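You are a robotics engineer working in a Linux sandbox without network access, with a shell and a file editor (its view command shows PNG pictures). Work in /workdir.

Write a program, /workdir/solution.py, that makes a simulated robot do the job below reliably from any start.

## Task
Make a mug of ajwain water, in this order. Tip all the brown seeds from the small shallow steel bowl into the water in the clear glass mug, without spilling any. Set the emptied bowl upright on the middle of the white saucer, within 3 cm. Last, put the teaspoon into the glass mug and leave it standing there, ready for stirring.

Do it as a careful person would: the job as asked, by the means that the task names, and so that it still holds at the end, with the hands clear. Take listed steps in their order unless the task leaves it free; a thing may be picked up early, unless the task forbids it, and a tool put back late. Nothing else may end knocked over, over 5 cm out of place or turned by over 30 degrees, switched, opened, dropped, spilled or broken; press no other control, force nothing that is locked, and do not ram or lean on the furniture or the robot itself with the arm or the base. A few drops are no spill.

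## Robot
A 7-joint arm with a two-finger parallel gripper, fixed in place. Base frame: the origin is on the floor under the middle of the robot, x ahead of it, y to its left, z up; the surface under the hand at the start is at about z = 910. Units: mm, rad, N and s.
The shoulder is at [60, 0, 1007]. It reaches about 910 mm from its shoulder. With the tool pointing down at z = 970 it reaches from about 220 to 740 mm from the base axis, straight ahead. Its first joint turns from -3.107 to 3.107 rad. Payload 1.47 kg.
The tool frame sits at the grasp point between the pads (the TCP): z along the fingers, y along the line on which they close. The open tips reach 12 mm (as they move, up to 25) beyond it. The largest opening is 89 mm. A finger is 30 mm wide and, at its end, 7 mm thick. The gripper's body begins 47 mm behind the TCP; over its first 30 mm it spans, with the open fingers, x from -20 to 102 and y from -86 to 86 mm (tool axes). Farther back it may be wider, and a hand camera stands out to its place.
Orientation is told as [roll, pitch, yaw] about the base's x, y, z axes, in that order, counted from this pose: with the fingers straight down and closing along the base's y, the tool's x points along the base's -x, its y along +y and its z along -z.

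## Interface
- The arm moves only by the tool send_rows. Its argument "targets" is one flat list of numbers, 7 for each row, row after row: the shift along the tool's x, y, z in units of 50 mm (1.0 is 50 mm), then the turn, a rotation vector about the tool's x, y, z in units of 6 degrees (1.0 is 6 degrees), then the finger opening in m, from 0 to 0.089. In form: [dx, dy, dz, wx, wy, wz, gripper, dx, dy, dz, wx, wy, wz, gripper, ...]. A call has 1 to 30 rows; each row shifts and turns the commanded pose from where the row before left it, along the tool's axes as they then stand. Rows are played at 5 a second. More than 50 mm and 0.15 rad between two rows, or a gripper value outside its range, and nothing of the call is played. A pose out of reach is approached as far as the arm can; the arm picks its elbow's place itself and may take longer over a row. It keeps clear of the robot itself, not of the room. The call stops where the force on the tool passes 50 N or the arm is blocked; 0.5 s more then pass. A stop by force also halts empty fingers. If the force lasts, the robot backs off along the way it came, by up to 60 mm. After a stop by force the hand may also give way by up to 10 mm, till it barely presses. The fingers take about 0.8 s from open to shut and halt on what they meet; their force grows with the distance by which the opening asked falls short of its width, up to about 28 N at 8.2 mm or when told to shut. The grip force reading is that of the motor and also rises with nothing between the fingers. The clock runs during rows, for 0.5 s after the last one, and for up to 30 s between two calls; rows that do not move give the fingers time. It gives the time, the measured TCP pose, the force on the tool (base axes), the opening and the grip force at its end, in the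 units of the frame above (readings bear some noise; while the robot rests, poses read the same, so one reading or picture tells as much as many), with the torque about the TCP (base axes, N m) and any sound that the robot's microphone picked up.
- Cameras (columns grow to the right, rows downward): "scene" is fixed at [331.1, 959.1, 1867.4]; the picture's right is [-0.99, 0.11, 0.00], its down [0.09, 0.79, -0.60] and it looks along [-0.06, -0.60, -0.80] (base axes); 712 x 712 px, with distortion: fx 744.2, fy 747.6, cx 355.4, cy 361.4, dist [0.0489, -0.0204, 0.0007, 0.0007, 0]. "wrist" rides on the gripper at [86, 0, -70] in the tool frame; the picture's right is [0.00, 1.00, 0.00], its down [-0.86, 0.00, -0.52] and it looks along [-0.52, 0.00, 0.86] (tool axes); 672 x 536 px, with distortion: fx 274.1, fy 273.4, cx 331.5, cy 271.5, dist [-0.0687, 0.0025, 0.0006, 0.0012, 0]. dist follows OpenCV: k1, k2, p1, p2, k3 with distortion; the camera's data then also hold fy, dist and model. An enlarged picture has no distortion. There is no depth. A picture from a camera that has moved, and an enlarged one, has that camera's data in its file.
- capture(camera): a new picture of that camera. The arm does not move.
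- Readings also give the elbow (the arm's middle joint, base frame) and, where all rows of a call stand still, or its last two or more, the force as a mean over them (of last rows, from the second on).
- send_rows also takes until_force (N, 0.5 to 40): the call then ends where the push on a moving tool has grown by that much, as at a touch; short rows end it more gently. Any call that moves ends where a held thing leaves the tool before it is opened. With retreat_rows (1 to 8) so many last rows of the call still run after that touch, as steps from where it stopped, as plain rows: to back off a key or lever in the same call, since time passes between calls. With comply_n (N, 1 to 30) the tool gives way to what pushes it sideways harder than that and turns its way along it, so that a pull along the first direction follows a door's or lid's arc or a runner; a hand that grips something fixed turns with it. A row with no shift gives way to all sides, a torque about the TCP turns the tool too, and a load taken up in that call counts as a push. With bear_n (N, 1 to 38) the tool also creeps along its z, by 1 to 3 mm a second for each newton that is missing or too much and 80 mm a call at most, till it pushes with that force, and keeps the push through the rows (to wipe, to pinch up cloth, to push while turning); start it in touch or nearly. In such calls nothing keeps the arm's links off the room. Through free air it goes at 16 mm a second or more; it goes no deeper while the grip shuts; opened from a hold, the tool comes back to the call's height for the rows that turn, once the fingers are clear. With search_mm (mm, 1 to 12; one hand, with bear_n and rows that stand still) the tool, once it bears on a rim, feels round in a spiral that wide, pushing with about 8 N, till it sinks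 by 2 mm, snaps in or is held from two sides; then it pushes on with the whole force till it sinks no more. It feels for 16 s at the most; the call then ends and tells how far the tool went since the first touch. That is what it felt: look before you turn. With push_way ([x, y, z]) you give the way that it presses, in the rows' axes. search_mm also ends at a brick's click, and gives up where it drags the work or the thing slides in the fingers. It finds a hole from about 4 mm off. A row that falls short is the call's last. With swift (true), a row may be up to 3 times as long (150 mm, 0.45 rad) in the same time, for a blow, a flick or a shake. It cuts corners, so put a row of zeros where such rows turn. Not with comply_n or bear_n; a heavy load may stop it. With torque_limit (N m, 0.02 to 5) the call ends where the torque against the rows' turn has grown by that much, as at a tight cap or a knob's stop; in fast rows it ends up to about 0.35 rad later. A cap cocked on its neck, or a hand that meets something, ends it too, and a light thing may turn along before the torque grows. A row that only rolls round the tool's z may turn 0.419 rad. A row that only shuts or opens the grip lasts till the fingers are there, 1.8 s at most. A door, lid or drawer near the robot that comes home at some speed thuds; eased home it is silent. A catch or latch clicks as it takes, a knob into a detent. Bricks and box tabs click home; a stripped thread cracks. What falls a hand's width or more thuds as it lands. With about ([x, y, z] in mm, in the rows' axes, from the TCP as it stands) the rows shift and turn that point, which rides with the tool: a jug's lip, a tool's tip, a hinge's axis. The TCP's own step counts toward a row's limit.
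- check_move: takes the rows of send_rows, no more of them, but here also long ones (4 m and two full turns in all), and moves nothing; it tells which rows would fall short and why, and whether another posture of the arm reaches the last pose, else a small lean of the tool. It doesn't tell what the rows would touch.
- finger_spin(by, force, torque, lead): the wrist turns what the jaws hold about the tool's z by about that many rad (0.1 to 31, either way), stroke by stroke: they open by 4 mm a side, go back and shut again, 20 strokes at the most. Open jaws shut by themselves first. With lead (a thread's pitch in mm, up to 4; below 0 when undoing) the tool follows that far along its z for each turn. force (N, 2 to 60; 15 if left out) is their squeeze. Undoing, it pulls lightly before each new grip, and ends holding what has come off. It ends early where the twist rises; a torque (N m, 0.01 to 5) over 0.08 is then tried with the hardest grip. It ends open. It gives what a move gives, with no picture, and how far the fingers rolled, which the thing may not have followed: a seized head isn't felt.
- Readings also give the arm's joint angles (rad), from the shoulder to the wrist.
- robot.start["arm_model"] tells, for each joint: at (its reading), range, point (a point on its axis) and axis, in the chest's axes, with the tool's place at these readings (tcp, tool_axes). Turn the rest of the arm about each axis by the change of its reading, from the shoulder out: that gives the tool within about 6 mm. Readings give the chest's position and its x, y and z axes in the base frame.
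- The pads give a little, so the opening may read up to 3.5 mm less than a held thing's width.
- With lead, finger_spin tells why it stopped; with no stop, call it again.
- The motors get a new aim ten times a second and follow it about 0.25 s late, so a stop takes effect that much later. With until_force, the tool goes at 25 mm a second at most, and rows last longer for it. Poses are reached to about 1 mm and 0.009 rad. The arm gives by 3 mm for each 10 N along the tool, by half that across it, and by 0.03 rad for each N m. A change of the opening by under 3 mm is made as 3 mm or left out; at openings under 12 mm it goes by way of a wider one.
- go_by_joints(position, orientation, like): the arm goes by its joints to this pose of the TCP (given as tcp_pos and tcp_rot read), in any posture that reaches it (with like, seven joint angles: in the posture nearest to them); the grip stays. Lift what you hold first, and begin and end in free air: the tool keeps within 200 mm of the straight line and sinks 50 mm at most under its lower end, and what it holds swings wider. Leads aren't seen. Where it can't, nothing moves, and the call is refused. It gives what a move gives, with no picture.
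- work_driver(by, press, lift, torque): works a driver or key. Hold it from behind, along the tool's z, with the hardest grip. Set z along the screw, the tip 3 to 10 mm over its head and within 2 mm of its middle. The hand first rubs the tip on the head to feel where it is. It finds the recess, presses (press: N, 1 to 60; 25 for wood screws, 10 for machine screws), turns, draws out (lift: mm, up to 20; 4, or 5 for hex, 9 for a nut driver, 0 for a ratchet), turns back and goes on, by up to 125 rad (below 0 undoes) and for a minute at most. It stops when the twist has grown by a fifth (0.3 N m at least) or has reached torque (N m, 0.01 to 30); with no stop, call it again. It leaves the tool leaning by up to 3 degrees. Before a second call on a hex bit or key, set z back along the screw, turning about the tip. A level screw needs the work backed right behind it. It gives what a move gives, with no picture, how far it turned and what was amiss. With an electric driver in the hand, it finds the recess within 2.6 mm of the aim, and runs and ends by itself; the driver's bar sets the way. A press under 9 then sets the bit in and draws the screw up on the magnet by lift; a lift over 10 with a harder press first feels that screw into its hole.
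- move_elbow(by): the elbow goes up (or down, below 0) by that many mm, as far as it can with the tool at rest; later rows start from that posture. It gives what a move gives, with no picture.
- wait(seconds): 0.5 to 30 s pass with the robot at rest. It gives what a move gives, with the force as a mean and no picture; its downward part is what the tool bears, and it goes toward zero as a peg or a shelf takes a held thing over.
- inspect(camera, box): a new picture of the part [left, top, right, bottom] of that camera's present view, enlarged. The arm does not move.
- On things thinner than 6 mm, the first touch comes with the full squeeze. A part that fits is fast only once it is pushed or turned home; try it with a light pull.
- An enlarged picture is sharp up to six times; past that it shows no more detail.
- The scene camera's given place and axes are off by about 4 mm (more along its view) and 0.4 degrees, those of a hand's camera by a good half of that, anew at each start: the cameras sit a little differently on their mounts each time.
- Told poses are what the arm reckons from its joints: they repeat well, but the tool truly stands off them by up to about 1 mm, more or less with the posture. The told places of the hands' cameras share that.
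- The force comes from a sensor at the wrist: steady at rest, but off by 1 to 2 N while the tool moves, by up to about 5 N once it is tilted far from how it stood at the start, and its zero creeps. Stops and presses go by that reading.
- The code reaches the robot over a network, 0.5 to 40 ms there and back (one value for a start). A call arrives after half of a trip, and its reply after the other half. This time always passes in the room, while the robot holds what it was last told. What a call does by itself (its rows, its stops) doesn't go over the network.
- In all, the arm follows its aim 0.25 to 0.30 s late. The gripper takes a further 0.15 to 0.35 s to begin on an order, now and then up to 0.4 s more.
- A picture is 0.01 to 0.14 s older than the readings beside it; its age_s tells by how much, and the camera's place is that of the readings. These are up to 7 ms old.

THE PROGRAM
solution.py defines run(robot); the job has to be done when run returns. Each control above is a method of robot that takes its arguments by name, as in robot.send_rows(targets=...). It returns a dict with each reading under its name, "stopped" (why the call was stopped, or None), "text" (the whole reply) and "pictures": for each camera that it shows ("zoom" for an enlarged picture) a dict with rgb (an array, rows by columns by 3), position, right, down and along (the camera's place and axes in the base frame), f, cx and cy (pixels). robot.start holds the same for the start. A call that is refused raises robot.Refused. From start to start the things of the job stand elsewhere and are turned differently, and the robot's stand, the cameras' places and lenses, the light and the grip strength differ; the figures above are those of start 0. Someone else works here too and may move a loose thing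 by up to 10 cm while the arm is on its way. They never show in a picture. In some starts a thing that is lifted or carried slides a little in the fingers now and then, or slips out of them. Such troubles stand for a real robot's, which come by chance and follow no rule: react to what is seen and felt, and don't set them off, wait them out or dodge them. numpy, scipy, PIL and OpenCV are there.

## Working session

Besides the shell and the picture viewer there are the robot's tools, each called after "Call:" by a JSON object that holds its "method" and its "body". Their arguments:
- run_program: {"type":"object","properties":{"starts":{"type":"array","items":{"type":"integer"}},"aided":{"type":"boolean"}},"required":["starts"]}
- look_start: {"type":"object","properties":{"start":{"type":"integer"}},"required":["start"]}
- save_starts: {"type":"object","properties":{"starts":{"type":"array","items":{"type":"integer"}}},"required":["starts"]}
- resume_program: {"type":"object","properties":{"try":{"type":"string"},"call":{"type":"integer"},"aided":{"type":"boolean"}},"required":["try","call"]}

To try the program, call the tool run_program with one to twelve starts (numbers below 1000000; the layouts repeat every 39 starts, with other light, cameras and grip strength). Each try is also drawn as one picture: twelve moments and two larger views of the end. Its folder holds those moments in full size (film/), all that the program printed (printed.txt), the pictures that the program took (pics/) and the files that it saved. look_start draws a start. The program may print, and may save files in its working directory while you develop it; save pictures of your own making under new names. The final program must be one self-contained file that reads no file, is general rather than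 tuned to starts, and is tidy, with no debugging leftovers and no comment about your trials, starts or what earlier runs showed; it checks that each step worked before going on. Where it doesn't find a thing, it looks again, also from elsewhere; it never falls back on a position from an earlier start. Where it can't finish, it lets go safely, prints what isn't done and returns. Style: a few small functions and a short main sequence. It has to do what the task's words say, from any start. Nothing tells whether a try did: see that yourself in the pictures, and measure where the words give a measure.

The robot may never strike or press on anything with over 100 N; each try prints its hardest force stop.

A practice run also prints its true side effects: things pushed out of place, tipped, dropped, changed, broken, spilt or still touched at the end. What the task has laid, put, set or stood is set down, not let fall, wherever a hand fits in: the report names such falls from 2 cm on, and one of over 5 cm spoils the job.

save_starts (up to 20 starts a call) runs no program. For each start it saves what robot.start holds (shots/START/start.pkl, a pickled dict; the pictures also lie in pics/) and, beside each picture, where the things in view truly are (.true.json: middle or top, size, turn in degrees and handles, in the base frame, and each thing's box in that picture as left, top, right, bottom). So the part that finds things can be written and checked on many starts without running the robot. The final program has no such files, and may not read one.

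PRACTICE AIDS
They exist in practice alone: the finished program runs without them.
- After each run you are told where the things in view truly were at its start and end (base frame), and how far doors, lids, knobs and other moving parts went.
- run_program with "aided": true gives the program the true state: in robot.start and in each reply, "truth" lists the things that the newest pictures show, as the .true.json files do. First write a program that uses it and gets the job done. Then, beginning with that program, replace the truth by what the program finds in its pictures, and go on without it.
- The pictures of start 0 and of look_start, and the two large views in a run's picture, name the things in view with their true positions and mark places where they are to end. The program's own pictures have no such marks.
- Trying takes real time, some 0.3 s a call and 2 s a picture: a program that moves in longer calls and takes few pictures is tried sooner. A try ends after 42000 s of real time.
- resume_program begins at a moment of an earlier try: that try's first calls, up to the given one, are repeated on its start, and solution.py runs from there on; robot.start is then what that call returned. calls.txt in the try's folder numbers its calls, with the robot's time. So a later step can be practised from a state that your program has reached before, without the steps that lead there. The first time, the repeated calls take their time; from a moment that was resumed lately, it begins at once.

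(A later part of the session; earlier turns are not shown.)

View /tmp/sc0.png

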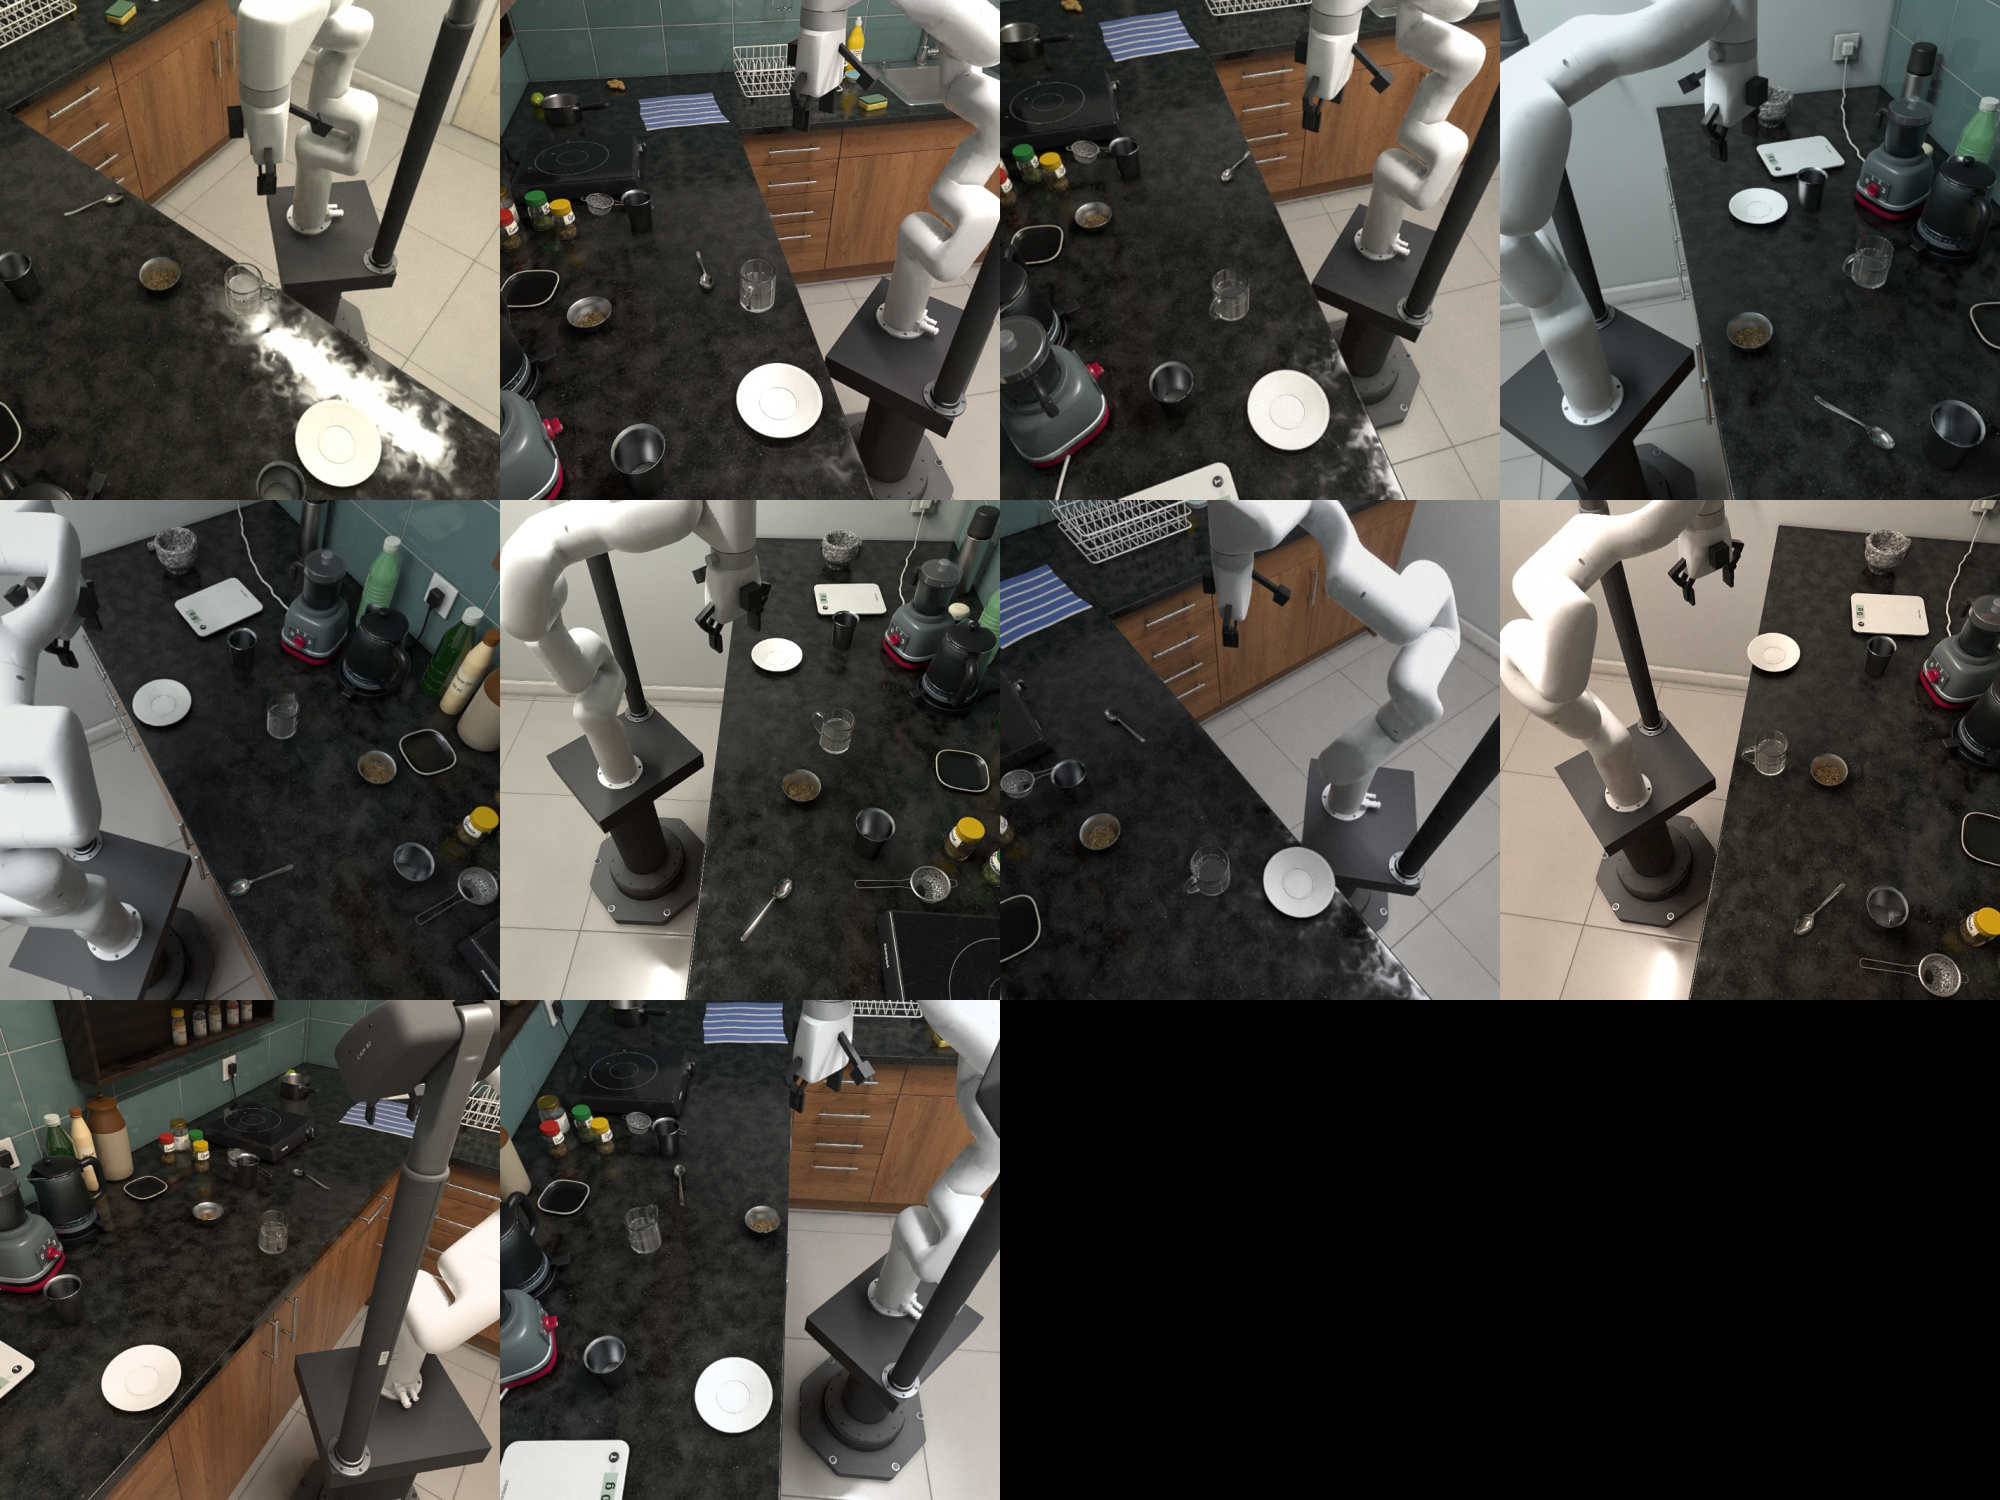

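View /tmp/sc1.png

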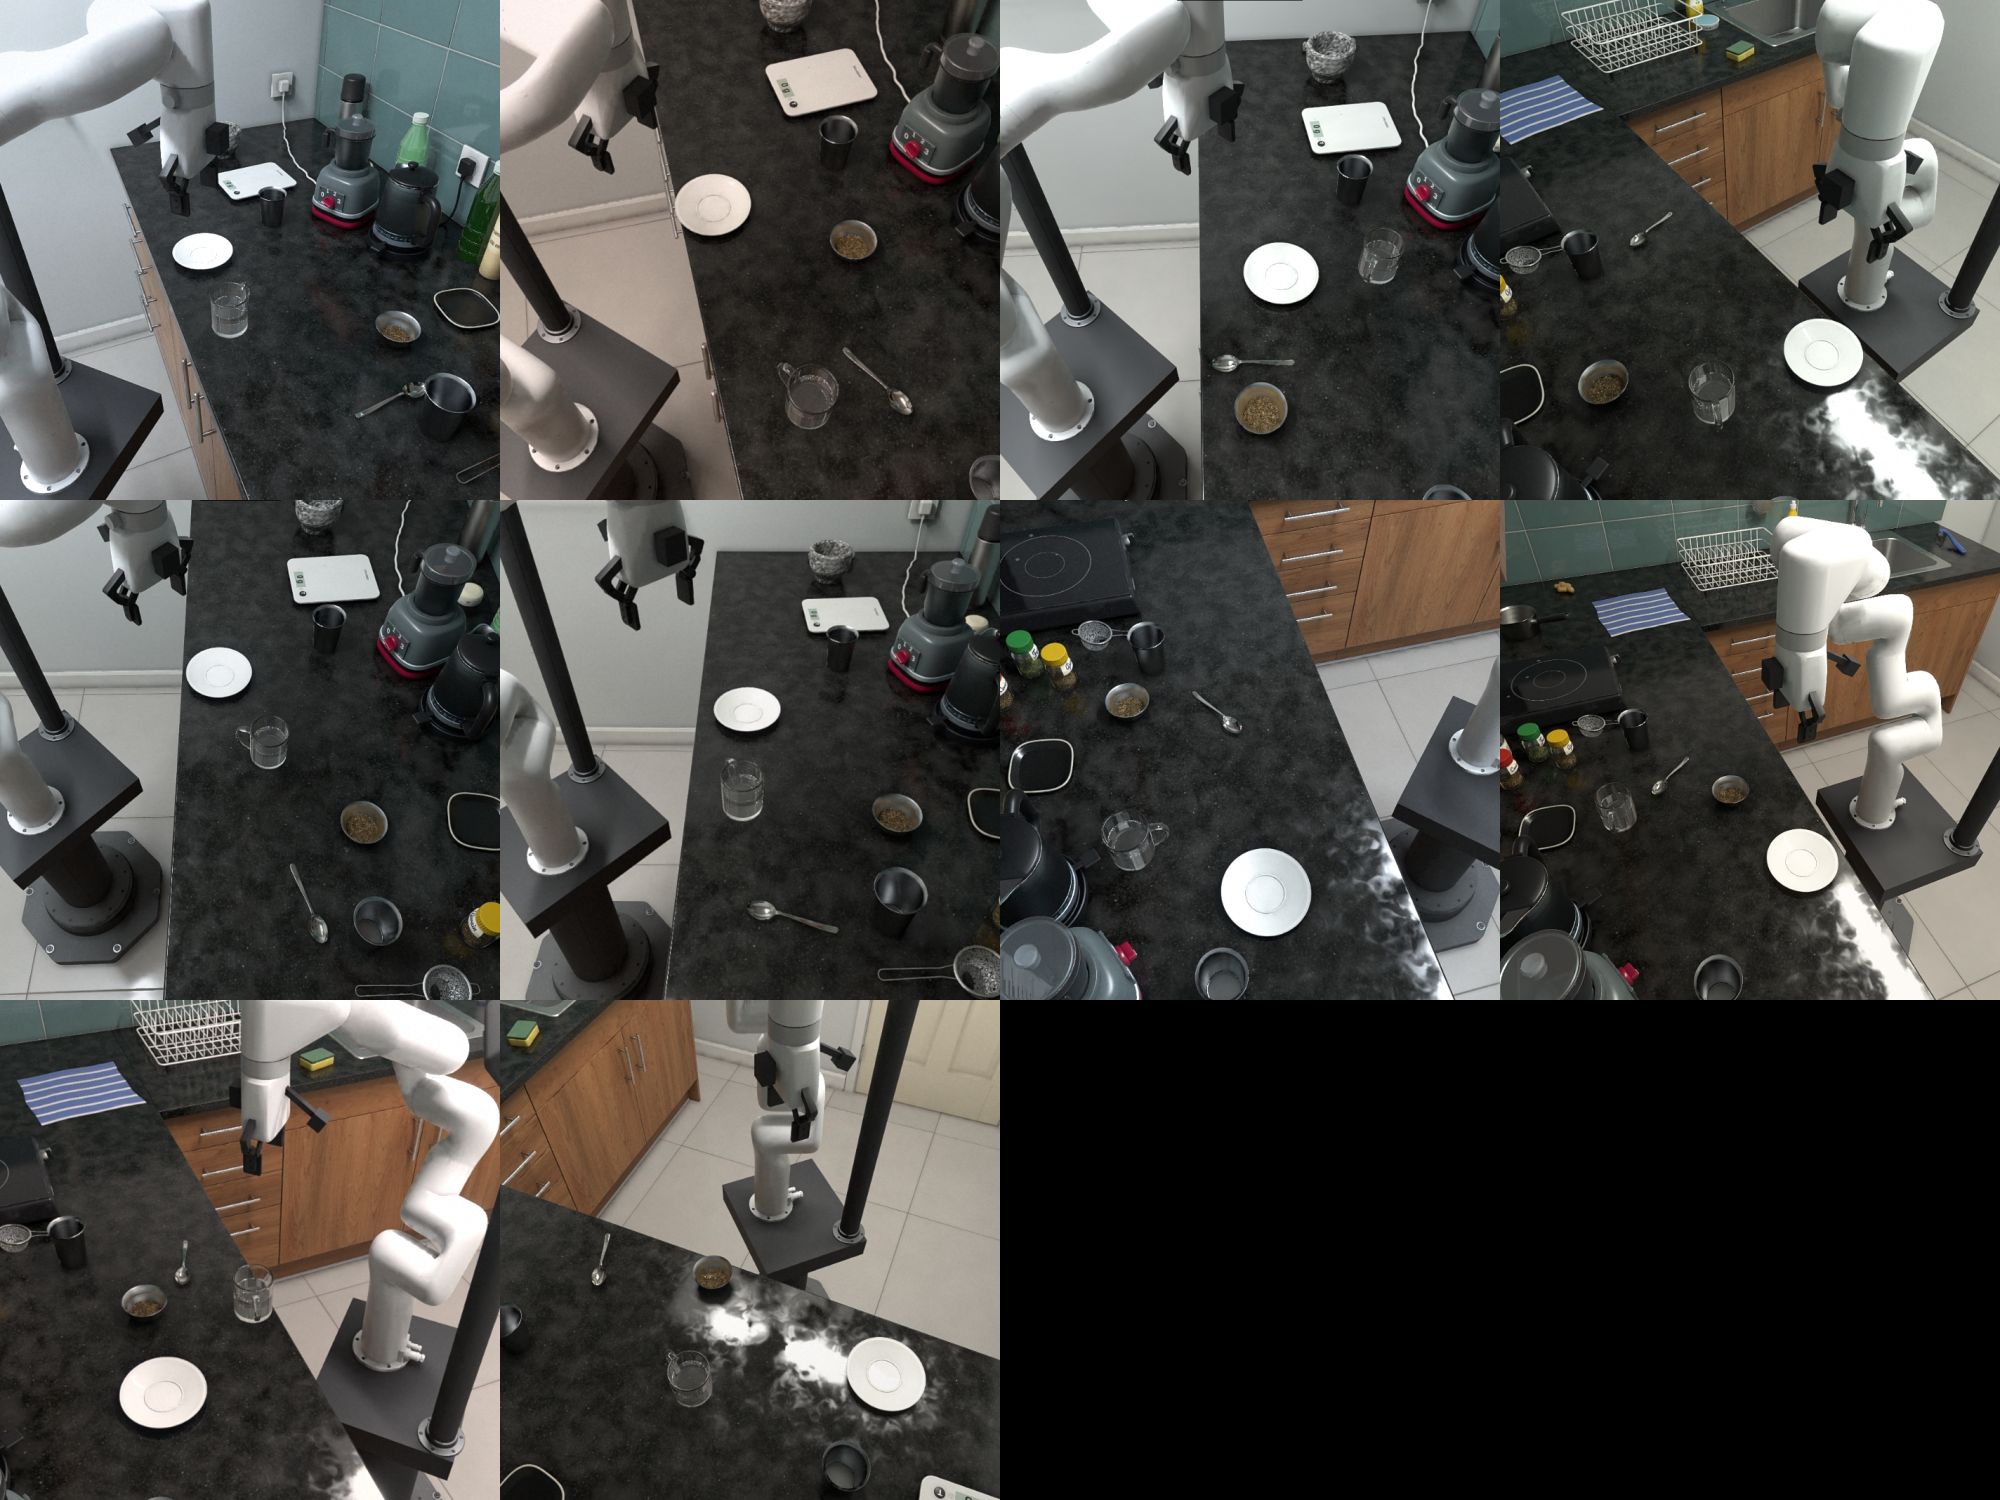

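View /tmp/w0.png

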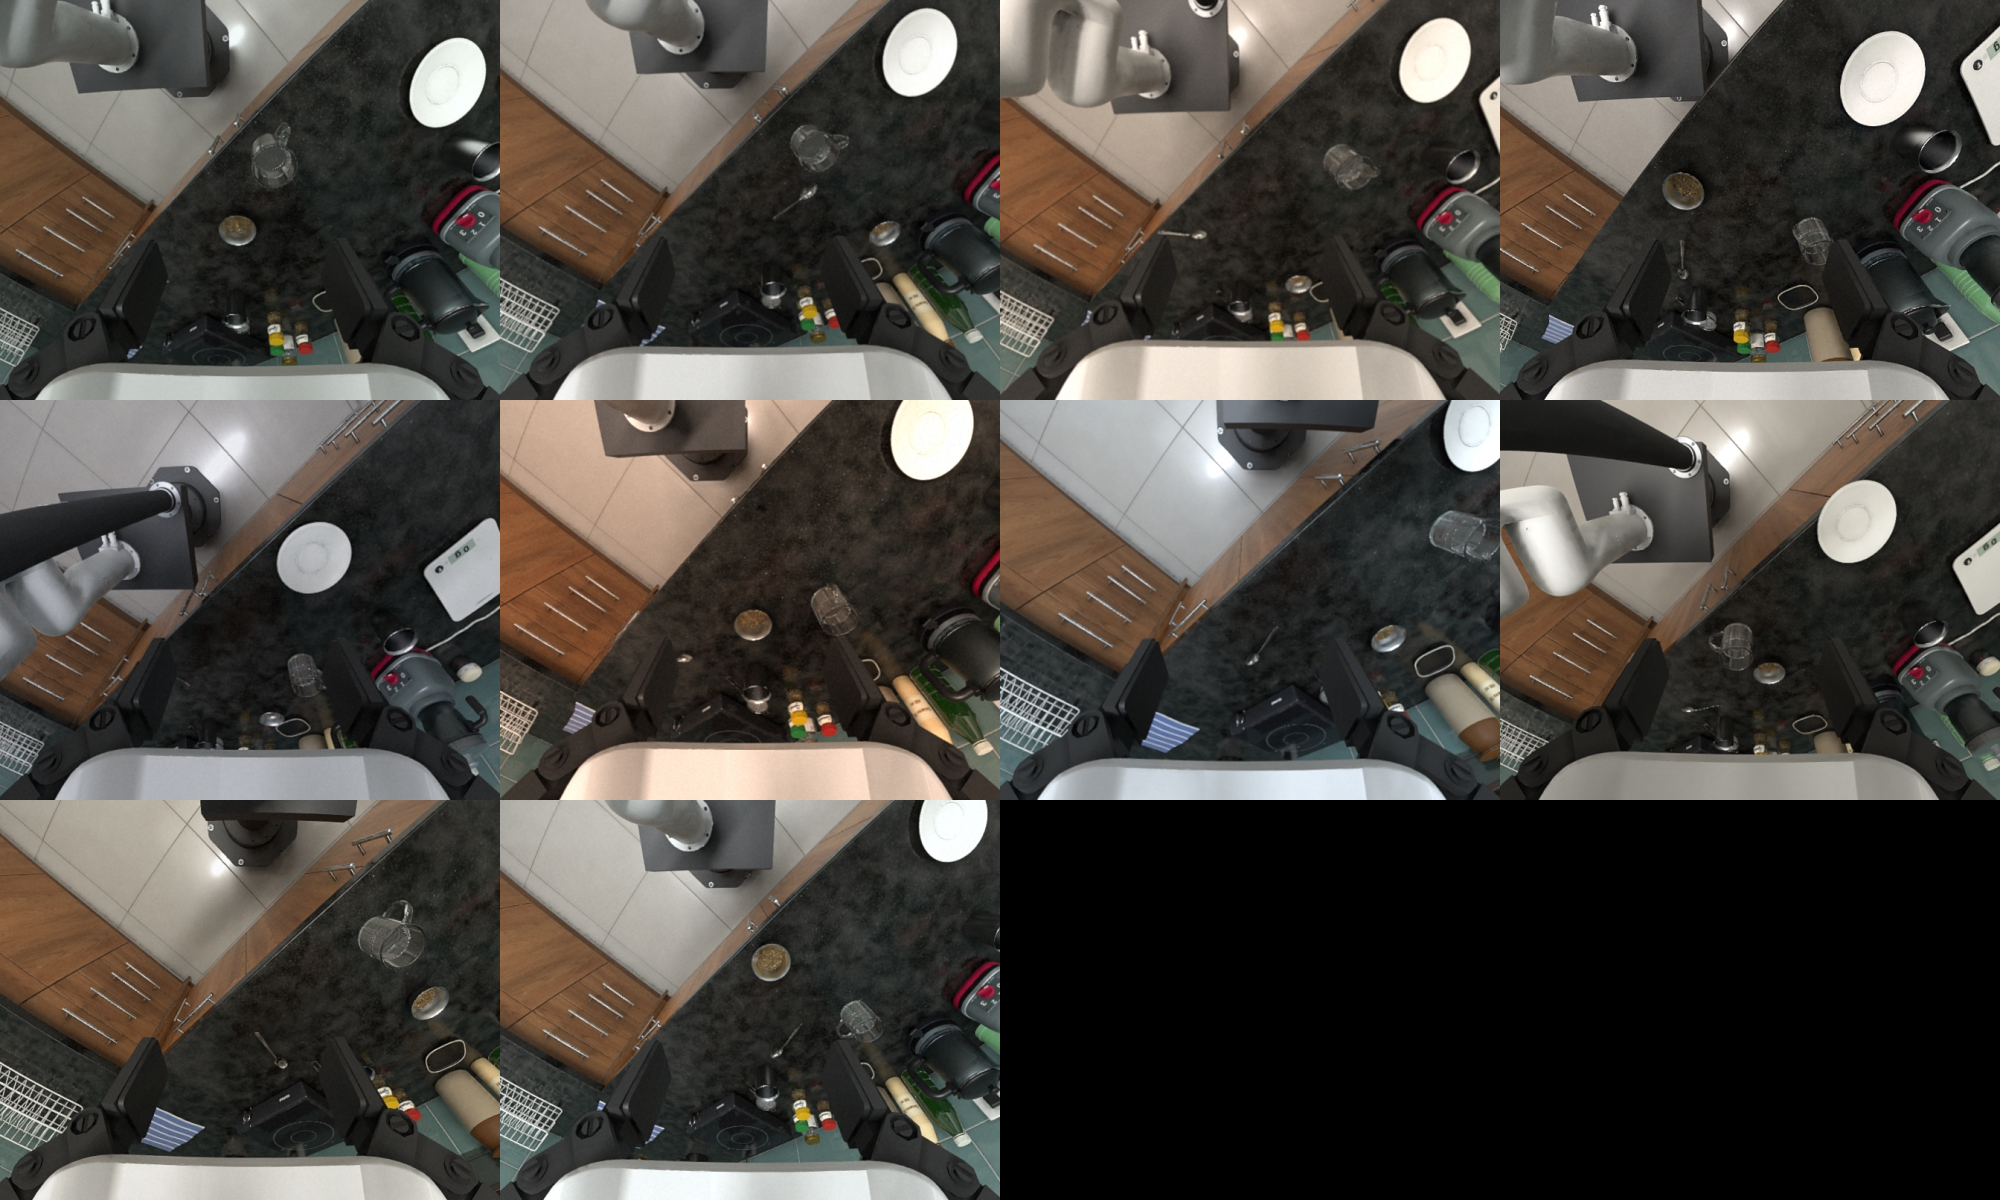

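```bash
mkdir -p /workdir/dev; cd /workdir; cat > dev/base.py <<'E'
import numpy as np, cv2, pickle
from scipy.spatial.transform import Rotation as Rot
DOWN=np.diag([-1.,1.,-1.])
def rot_of(r): return Rot.from_euler('xyz',r['tcp_rot']).as_matrix()@DOWN
def rz(a): return Rot.from_rotvec([0,0,a]).as_matrix()
def ra(ax,a): return Rot.from_rotvec(np.array(ax,float)/np.linalg.norm(ax)*a).as_matrix()
class Arm:
    def __init__(s,robot):
        s.robot=robot; s.take(robot.start); s.grip=0.089 if robot.start['width']>80 else 0.0; s.n=0
    def take(s,r):
        s.r=r; s.p=np.array(r['tcp_pos'],float); s.R=rot_of(r)
    def rows(s,poses):
        p,R=s.p,s.R; out=[]
        for q,Q in poses:
            out+=list(R.T@(q-p)/50)+list(Rot.from_matrix(R.T@Q).as_rotvec()/np.radians(6))+[s.grip]
            p,R=q,Q
        return [float(x) for x in out]
    def line(s,q,Q,step=40,turn=0.13):
        q=np.array(q,float); w=Rot.from_matrix(s.R.T@Q).as_rotvec()
        n=int(max(1,np.ceil(np.linalg.norm(q-s.p)/step),np.ceil(np.linalg.norm(w)/turn)))
        return [(s.p+(q-s.p)*k/n,s.R@Rot.from_rotvec(w*k/n).as_matrix()) for k in range(1,n+1)]
    def play(s,poses,**kw):
        for i in range(0,len(poses),30):
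            r=s.robot.send_rows(targets=s.rows(poses[i:i+30]),**kw); s.take(r)
            if r['stopped']: print('STOPPED',r['stopped']); break
        q,Q=poses[-1]
        print('t %.1f'%r['time_s'],'at',s.p,'err',np.round(s.p-q,1),np.round(Rot.from_matrix(Q.T@s.R).as_rotvec(),3),'F',r['contact_force'],'M',r['moment'],'w',r['width'],r['finger_force'],'q',r['joint angles'],r.get('sound'))
        return r
    def go(s,q,Q=None,step=40,turn=0.13,**kw):
        return s.play(s.line(q,s.R if Q is None else Q,step,turn),**kw)
    def setgrip(s,w,n=3):
        s.grip=w; return s.play([(s.p,s.R)]*n)
def truth(r):
    t=r['truth']; t=t['things'] if isinstance(t,dict) else t
    return {x['name']+('' if 'centre' in x else ' top'):x for x in t}
def proj(c,P):
    P=np.asarray(P,float)-c['position']; z=P@c['along']; x=P@c['right']/z; y=P@c['down']/z
    k1,k2,p1,p2,k3=c.get('dist',np.zeros(5)); r2=x*x+y*y; g=1+r2*(k1+r2*(k2+r2*k3))
    return np.stack([c['f']*(x*g+2*p1*x*y+p2*(r2+2*x*x))+c['cx'],c.get('fy',c['f'])*(y*g+p1*(r2+2*y*y)+2*p2*x*y)+c['cy']],-1)
E
cat > dev/probe1.py <<'E'
def run(robot):
    a=Arm(robot); T=truth(robot.start); print(robot.start['truth'])
    for name,h in [('seed bowl',60),('glass mug',80),('teaspoon',70),('saucer',100)]:
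        c=np.array(T[name]['centre'])
        u=proj(robot.start['pictures']['scene'],c)
        r=robot.inspect(camera='scene',box=[int(u[0]-60),int(u[1]-60),int(u[0]+60),int(u[1]+60)])
        print(r['text']); print({k:(v if k!='rgb' else v.shape) for k,v in r['pictures']['zoom'].items()}, list(r['pictures']), list(r))
    for name in ['seed bowl','glass mug','teaspoon']:
        c=np.array(T[name]['centre']); az=np.arctan2(c[1],c[0]-60); R=rz(az)@DOWN
        for back,z in [(-60,1130),(70,1070)]:
            r=a.go(np.r_[c[:2]-back*np.array([np.cos(az),np.sin(az)]),z],R)
            print(list(r['pictures']),list(r))
            r=robot.capture(camera='wrist'); cam=r['pictures']['wrist']
            u=proj(cam,c); h=60 if name!='teaspoon' else 90
            r=robot.inspect(camera='wrist',box=[int(u[0]-h),int(u[1]-h),int(u[0]+h),int(u[1]+h)])
    print(r['text']); print({k:(v if k!='rgb' else v.shape) for k,v in r['pictures']['zoom'].items()}, list(r['pictures']), list(r))
    r=robot.check_move(targets=[-20,0,0,0,0,0,0.089]); print(r)
    r=robot.check_move(targets=[1,0,0,0,0,0,0.089]); print(r)
    a.setgrip(0.0)
    print(a.r['text'])
    robot.capture(camera='wrist')
E
cat dev/base.py dev/probe1.py > solution.py
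```

```text
(no output)
```

Call:
{"method": "run_program", "body": {"starts": [0], "aided": true}}

```text
start 0: the program ran to its end; ended at 16 s after 26 calls; force stops 0; side effects: none; picture: runs/002_start0/film.png
truly, at the start (base frame, mm): seed bowl middle [455.0, 294.0, 929.0], turned 157.0 degrees; glass mug middle [265.0, 366.0, 955.0], turned 163.0 degrees; saucer middle [145.0, 677.0, 920.0], turned -132.0 degrees; teaspoon middle [617.0, 48.0, 918.0], turned -163.0 degrees; glass mug top [279.0, 361.0, 919.0], turned 163.0 degrees
truly, at the end (base frame, mm): seed bowl middle [455.0, 294.0, 929.0], turned 157.0 degrees; glass mug middle [265.0, 366.0, 955.0], turned 163.0 degrees; saucer middle [145.0, 677.0, 920.0], turned -132.0 degrees; teaspoon middle [617.0, 48.0, 918.0], turned -163.0 degrees; steel tumbler middle [746.0, 280.0, 957.0], turned -45.0 degrees; tea strainer middle [852.0, 258.0, 934.0], turned 43.0 degrees; narrow unit drawer middle [872.0, 10.0, 781.0], slid to 0.0 (shut 0.0, open 475.0)
truly, parts that move: kettle switch turns from 0 (shut) to 14 (open) degrees: 0 at the start, 0 to 0 on the way, 0 at the end; grinder dial turns from 0 (shut) to 144 (open) degrees: 0 at the start, 0 to 0 on the way, 0 at the end; narrow unit drawer slides from 0 (shut) to 475 (open) mm: 0 at the start, 0 to 0 on the way, 0 at the end; induction plate heat dial turns from 210 (shut) to 0 (open) degrees: 210 at the start, 210 to 210 on the way, 210 at the end
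-163.0, 'tilt': 0, 'foot_top_z': [910.0, 925.0], 'handles': [[637.0, 54.0, 917.0]]}, {'name': 'steel tumbler', 'centre': [746.0, 280.0, 957.0], 'size': [76.0, 74.0, 93.0], 'yaw': -45.0, 'tilt': 0, 'foot_top_z': [910.0, 1003.0]}, {'name': 'tea strainer', 'centre': [852.0, 258.0, 934.0], 'size': [184.0, 65.0, 47.0], 'yaw': 43.0, 'tilt': 0, 'foot_top_z': [910.0, 957.0], 'handles': [[823.0, 231.0, 924.0]]}, {'name': 'narrow unit drawer', 'centre': [872.0, 10.0, 781.0], 'handles': [[698.0, -164.0, 797.0]], 'moves': 'slides', 'axis': [-0.71, -0.71, 0.0], 'now': 0.0, 'shut_open': [0.0, 475.0]}], 'pictures': {}}
{'stopped': None, 'text': 'every row is in reach', 'every row is in reach': '', 'truth': [{'name': 'seed bowl', 'centre': [455.0, 294.0, 929.0], 'size': [87.0, 85.0, 39.0], 'yaw': 157.0, 'tilt': 0, 'foot_top_z': [910.0, 949.0]}, {'name': 'glass mug', 'centre': [265.0, 366.0, 955.0], 'size': [108.0, 77.0, 90.0], 'yaw': 163.0, 'tilt': 0, 'foot_top_z': [910.0, 1000.0], 'handles': [[217.0, 380.0, 966.0]]}, {'name': 'saucer', 'centre': [145.0, 677.0, 920.0], 'size': [150.0, 148.0, 20.0], 'yaw': -132.0, 'tilt': 0, 'foot_top_z': [910.0, 930.0]}, {'name': 'teaspoon', 'centre': [617.0, 48.0, 918.0], 'size': [149.0, 32.0, 15.0], 'yaw': -163.0, 'tilt': 0, 'foot_top_z': [910.0, 925.0], 'handles': [[637.0, 54.0, 917.0]]}, {'name': 'steel tumbler', 'centre': [746.0, 280.0, 957.0], 'size': [76.0, 74.0, 93.0], 'yaw': -45.0, 'tilt': 0, 'foot_top_z': [910.0, 1003.0]}, {'name': 'tea strainer', 'centre': [852.0, 258.0, 934.0], 'size': [184.0, 65.0, 47.0], 'yaw': 43.0, 'tilt': 0, 'foot_top_z': [910.0, 957.0], 'handles': [[823.0, 231.0, 924.0]]}, {'name': 'narrow unit drawer', 'centre': [872.0, 10.0, 781.0], 'handles': [[698.0, -164.0, 797.0]], 'moves': 'slides', 'axis': [-0.71, -0.71, 0.0],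 'now': 0.0, 'shut_open': [0.0, 475.0]}], 'pictures': {}}
t 15.7 at [ 547.    42.2 1069.4] err [0.3 0.3 0.3] [-0.001  0.     0.002] F [-0.3, -0.2, 0.3] M [0.02, -0.04, -0.01] w 0.0 22.1 q [-1.216, 0.592, 1.707, 1.669, -0.583, 1.567, -2.709] None
time_s: 15.7
tcp_pos: [547.0, 42.2, 1069.4]
tcp_rot: [0.0, 0.004, 0.089]
contact_force: [-0.3, -0.2, 0.3]
mean force: [-0.18, -0.15, 0.23]
moment: [0.02, -0.04, -0.01]
width: 0.0
finger_force: 22.1
joint angles: [-1.216, 0.592, 1.707, 1.669, -0.583, 1.567, -2.709]
elbow: [163.1, -129.9, 1254.1]
joints allow a turn about the tool's z of: [6.109, -0.698]
chest position: [0.1, 0.0, 1006.9]
chest axes: [[1.0, 0.0, 0.0], [0.0, 1.0, 0.0], [0.0, 0.0, 1.0]]
```

```bash
cd /workdir; ls runs/002_start0 runs/002_start0/*/; cut -c1-420 runs/002_start0/printed.txt | head -60; cat runs/002_start0/calls.txt | cut -c1-150
```

```text
runs/002_start0:
calls.txt
film
film.png
pics
printed.txt
solution.py

runs/002_start0/film/:
00_0s.png
01_0s.png
02_6s.png
03_6s.png
04_6s.png
05_6s.png
06_12s.png
07_12s.png
08_12s.png
09_12s.png
10_16s.png
11_16s.png

runs/002_start0/pics/:
000_scene.json
000_scene.png
000_wrist.json
000_wrist.png
001_zoom.json
001_zoom.png
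002_zoom.json
002_zoom.png
003_zoom.json
003_zoom.png
004_zoom.json
004_zoom.png
006_wrist.json
006_wrist.png
007_zoom.json
007_zoom.png
009_wrist.json
009_wrist.png
010_zoom.json
010_zoom.png
013_wrist.json
013_wrist.png
014_zoom.json
014_zoom.png
016_wrist.json
016_wrist.png
017_zoom.json
017_zoom.png
020_wrist.json
020_wrist.png
021_zoom.json
021_zoom.png
023_wrist.json
023_wrist.png
024_zoom.json
024_zoom.png
028_wrist.json
028_wrist.png
[{'name': 'seed bowl', 'centre': [455.0, 294.0, 929.0], 'size': [87.0, 85.0, 39.0], 'yaw': 157.0, 'tilt': 0, 'foot_top_z': [910.0, 949.0]}, {'name': 'glass mug', 'centre': [265.0, 366.0, 955.0], 'size': [108.0, 77.0, 90.0], 'yaw': 163.0, 'tilt': 0, 'foot_top_z': [910.0, 1000.0], 'handles': [[217.0, 380.0, 966.0]]}, {'name': 'saucer', 'centre': [145.0, 677.0, 920.0], 'size': [150.0, 148.0, 20.0], 'yaw': -132.0, 'tilt'
5.95 times; it has an f, cx and cy of its own
{'position': array([ 331.1,  959.1, 1867.4]), 'right': array([-0.9943,  0.1068,  0.    ]), 'down': array([ 0.0852,  0.7928, -0.6036]), 'along': array([-0.0645, -0.6001, -0.7973]), 'f': 4428.4, 'cx': 1112.3, 'cy': 163.3, 'age_s': 0.114, 'rgb': (712, 712, 3)} ['zoom'] ['stopped', 'text', '5.95 times; it has an f, cx and cy of its own', 'truth', 'pictures']
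5.93 times; it has an f, cx and cy of its own
{'position': array([ 331.1,  959.1, 1867.4]), 'right': array([-0.9943,  0.1068,  0.    ]), 'down': array([ 0.0852,  0.7928, -0.6036]), 'along': array([-0.0645, -0.6001, -0.7973]), 'f': 4416.5, 'cx': 346.4, 'cy': 57.6, 'age_s': 0.068, 'rgb': (712, 712, 3)} ['zoom'] ['stopped', 'text', '5.93 times; it has an f, cx and cy of its own', 'truth', 'pictures']
5.98 times; it has an f, cx and cy of its own
{'position': array([ 331.1,  959.1, 1867.4]), 'right': array([-0.9943,  0.1068,  0.    ]), 'down': array([ 0.0852,  0.7928, -0.6036]), 'along': array([-0.0645, -0.6001, -0.7973]), 'f': 4449.3, 'cx': 1679.1, 'cy': 791.6, 'age_s': 0.098, 'rgb': (712, 712, 3)} ['zoom'] ['stopped', 'text', '5.98 times; it has an f, cx and cy of its own', 'truth', 'pictures']
5.96 times; it has an f, cx and cy of its own
{'position': array([ 331.1,  959.1, 1867.4]), 'right': array([-0.9943,  0.1068,  0.    ]), 'down': array([ 0.0852,  0.7928, -0.6036]), 'along': array([-0.0645, -0.6001, -0.7973]), 'f': 4437.3, 'cx': -375.0, 'cy': -1212.4, 'age_s': 0.108, 'rgb': (712, 712, 3)} ['zoom'] ['stopped', 'text', '5.96 times; it has an f, cx and cy of its own', 'truth', 'pictures']
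t 2.4 at [ 503.   330.  1130.3] err [-0.1  0.2  0.3] [-0.002  0.002  0.001] F [-0.5, 0.0, 0.6] M [-0.01, -0.08, 0.0] w 88.8 0.1 q [0.328, 0.347, 0.433, 1.15, -0.141, 1.674, -3.058] None
[] ['stopped', 'text', 'time_s', 'tcp_pos', 'tcp_rot', 'contact_force', 'moment', 'width', 'finger_force', 'joint angles', 'elbow', "joints allow a turn about the tool's z of", 'chest position', 'chest axes', 'truth', 'pictures']
t 4.3 at [ 399.1  251.1 1069.1] err [ 0.3 -1.1 -0.9] [ 0.    -0.001  0.003] F [-0.4, 0.1, 0.2] M [-0.02, -0.06, 0.0] w 88.8 0.1 q [-1.286, 0.424, 2.145, 1.943, -0.356, 1.445, -2.831] None
[] ['stopped', 'text', 'time_s', 'tcp_pos', 'tcp_rot', 'contact_force', 'moment', 'width', 'finger_force', 'joint angles', 'elbow', "joints allow a turn about the tool's z of", 'chest position', 'chest axes', 'truth', 'pictures']
t 6.2 at [ 293.4  419.3 1129.7] err [-0.9  1.  -0.3] [0.005 0.002 0.001] F [-0.1, -0.1, 0.4] M [0.04, -0.01, 0.0] w 88.8 0.0 q [-0.239, 0.171, 1.438, 1.531, -0.176, 1.59, -3.005] None
[] ['stopped', 'text', 'time_s', 'tcp_pos', 'tcp_rot', 'contact_force', 'moment', 'width', 'finger_force', 'joint angles', 'elbow', "joints allow a turn about the tool's z of", 'chest position', 'chest axes', 'truth', 'pictures']
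t 7.8 at [ 231.5  303.9 1070.1] err [ 0.7 -1.   0.1] [-0.003 -0.007 -0.005] F [-0.2, -0.5, -0.1] M [0.06, -0.02, 0.0] w 88.8 0.1 q [-0.991, 0.71, 2.375, 2.149, -0.469, 1.543, -2.676] None
[] ['stopped', 'text', 'time_s', 'tcp_pos', 'tcp_rot', 'contact_force', 'moment', 'width', 'finger_force', 'joint angles', 'elbow', "joints allow a turn about the tool's z of", 'chest position', 'chest axes', 'truth', 'pictures']
t 11.7 at [ 666.4   58.9 1127.3] err [-10.4   5.7  -2.7] [ 0.004  0.002 -0.017] F [-0.2, 0.1, -0.1] M [-0.02, -0.02, 0.0] w 88.8 0.0 q [-0.096, 0.84, 0.866, 0.419, -0.675, 2.0, -2.995] None
[] ['stopped', 'text', 'time_s', 'tcp_pos', 'tcp_rot', 'contact_force', 'moment', 'width', 'finger_force', 'joint angles', 'elbow', 'out of reach, approached as far as the arm can', "joints allow a turn about the tool's z of", 'chest position', 'chest axes', 'truth', 'pictures']
t 13.5 at [ 546.7   41.9 1069.1] err [-0.6 -0.1 -0.9] [ 0.001  0.004 -0.005] F [0.1, -0.3, 0.2] M [0.02, 0.01, 0.0] w 88.8 0.1 q [-1.22, 0.59, 1.709, 1.672, -0.583, 1.566, -2.71] None
[] ['stopped', 'text', 'time_s', 'tcp_pos', 'tcp_rot', 'contact_force', 'moment', 'width', 'finger_force', 'joint angles', 'elbow', "joints allow a turn about the tool's z of", 'chest position', 'chest axes', 'truth', 'pictures']
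2.93 times; it has an f, cx and cy of its own
{'position': array([ 461.2,   33. , 1139.2]), 'right': array([-9.100e-02,  9.958e-01, -8.000e-04]), 'down': array([0.8535, 0.0784, 0.5151]), 'along': array([ 0.513 ,  0.0462, -0.8571]), 'f': 802.9, 'cx': 334.9, 'cy': 209.7, 'age_s': 0.015, 'rgb': (538, 672, 3)} ['zoom'] ['stopped', 'text', '2.93 times; it has an f, cx and cy of its own', 'truth', 'pictures']
{'stopped': None, 'text': 'would fall short: row 1 (row 1: the arm is stretched; short by 844.0 mm and 0.0 rad; no clear posture reaches the last pose from here)', 'would fall short': 'row 1 (row 1: the arm is stretched; short by 844.0 mm and 0.0 rad; no clear posture reaches the last pose from here)', 'truth': [{'name': 'seed bowl', 'centre': [455.0, 294.0, 929.0], 'size': [87.0, 85.0, 39.0], 'yaw': 157.0, 'tilt': 0
{'stopped': None, 'text': 'every row is in reach', 'every row is in reach': '', 'truth': [{'name': 'seed bowl', 'centre': [455.0, 294.0, 929.0], 'size': [87.0, 85.0, 39.0], 'yaw': 157.0, 'tilt': 0, 'foot_top_z': [910.0, 949.0]}, {'name': 'glass mug', 'centre': [265.0, 366.0, 955.0], 'size': [108.0, 77.0, 90.0], 'yaw': 163.0, 'tilt': 0, 'foot_top_z': [910.0, 1000.0], 'handles': [[217.0, 380.0, 966.0]]}, {'name': 'sauc
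t 15.7 at [ 547.    42.2 1069.4] err [0.3 0.3 0.3] [-0.001  0.     0.002] F [-0.3, -0.2, 0.3] M [0.02, -0.04, -0.01] w 0.0 22.1 q [-1.216, 0.592, 1.707, 1.669, -0.583, 1.567, -2.709] None
time_s: 15.7
tcp_pos: [547.0, 42.2, 1069.4]
tcp_rot: [0.0, 0.004, 0.089]
contact_force: [-0.3, -0.2, 0.3]
mean force: [-0.18, -0.15, 0.23]
moment: [0.02, -0.04, -0.01]
width: 0.0
finger_force: 22.1
joint angles: [-1.216, 0.592, 1.707, 1.669, -0.583, 1.567, -2.709]
elbow: [163.1, -129.9, 1254.1]
joints allow a turn about the tool's z of: [6.109, -0.698]
chest position: [0.1, 0.0, 1006.9]
chest axes: [[1.0, 0.0, 0.0], [0.0, 1.0, 0.0], [0.0, 0.0, 1.0]]
1 0.1 s inspect
2 0.1 s inspect
3 0.1 s inspect
4 0.1 s inspect
5 2.4 s send_rows
6 2.4 s capture
7 2.4 s inspect
8 4.3 s send_rows
9 4.3 s capture
10 4.4 s inspect
11 6.2 s send_rows
12 6.2 s capture
13 6.2 s inspect
14 7.8 s send_rows
15 7.8 s capture
16 7.8 s inspect
17 11.7 s send_rows
18 11.7 s capture
19 11.7 s inspect
20 13.5 s send_rows
21 13.5 s capture
22 13.6 s inspect
23 13.6 s check_move
24 13.6 s check_move
25 15.7 s send_rows
26 15.7 s capture
```

View /workdir/runs/002_start0/film.png

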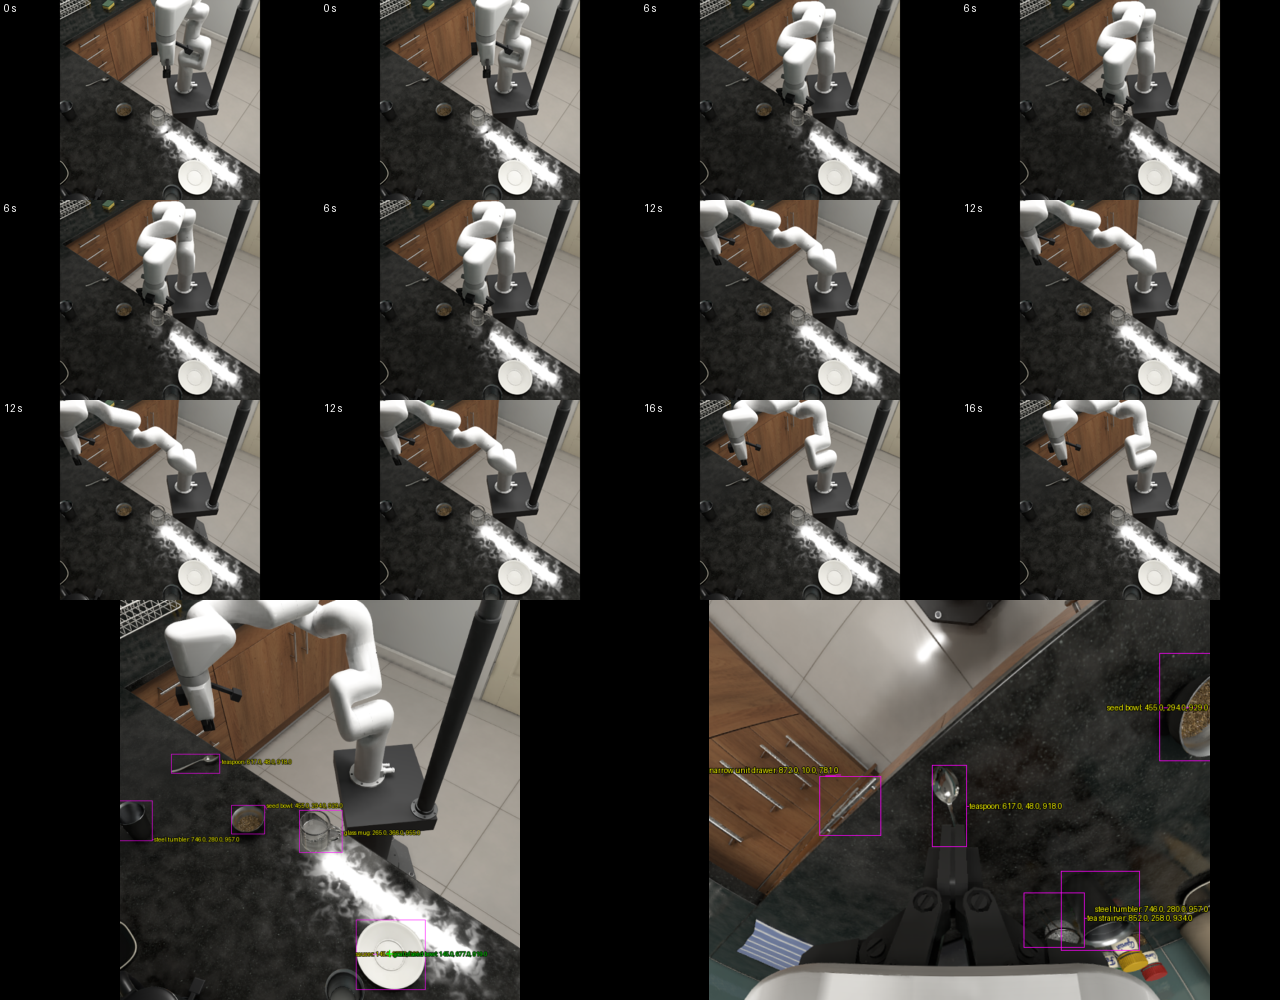

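```bash
cd /workdir; cat > dev/mont.py <<'E'
import sys,cv2,numpy as np
def mont(ims,cols,w,out,gamma=1.0):
    h=max(int(i.shape[0]*w/i.shape[1]) for i in ims); T=[]
    for i in ims:
        r=cv2.resize(i,(w,int(i.shape[0]*w/i.shape[1])),interpolation=cv2.INTER_AREA if w<i.shape[1] else cv2.INTER_CUBIC)
        if r.ndim==2: r=np.dstack([r]*3)
        T.append(np.pad(r,((0,h-r.shape[0]),(0,0),(0,0))))
    while len(T)%cols: T.append(T[0]*0)
    m=np.vstack([np.hstack(T[k:k+cols]) for k in range(0,len(T),cols)])
    if gamma!=1: m=(255*(m/255.)**gamma).astype(np.uint8)
    cv2.imwrite(out,m)
if __name__=='__main__':
    mont([cv2.imread(f) for f in sys.argv[4:]],int(sys.argv[1]),int(sys.argv[2]),'/tmp/m.png',float(sys.argv[3]))
E
cd runs/002_start0/pics; python3 ../../../dev/mont.py 4 480 0.8 00[1-4]_zoom.png 007_zoom.png 010_zoom.png 014_zoom.png 017_zoom.png 021_zoom.png 024_zoom.png 013_wrist.png 020_wrist.png
```

```text
(no output)
```

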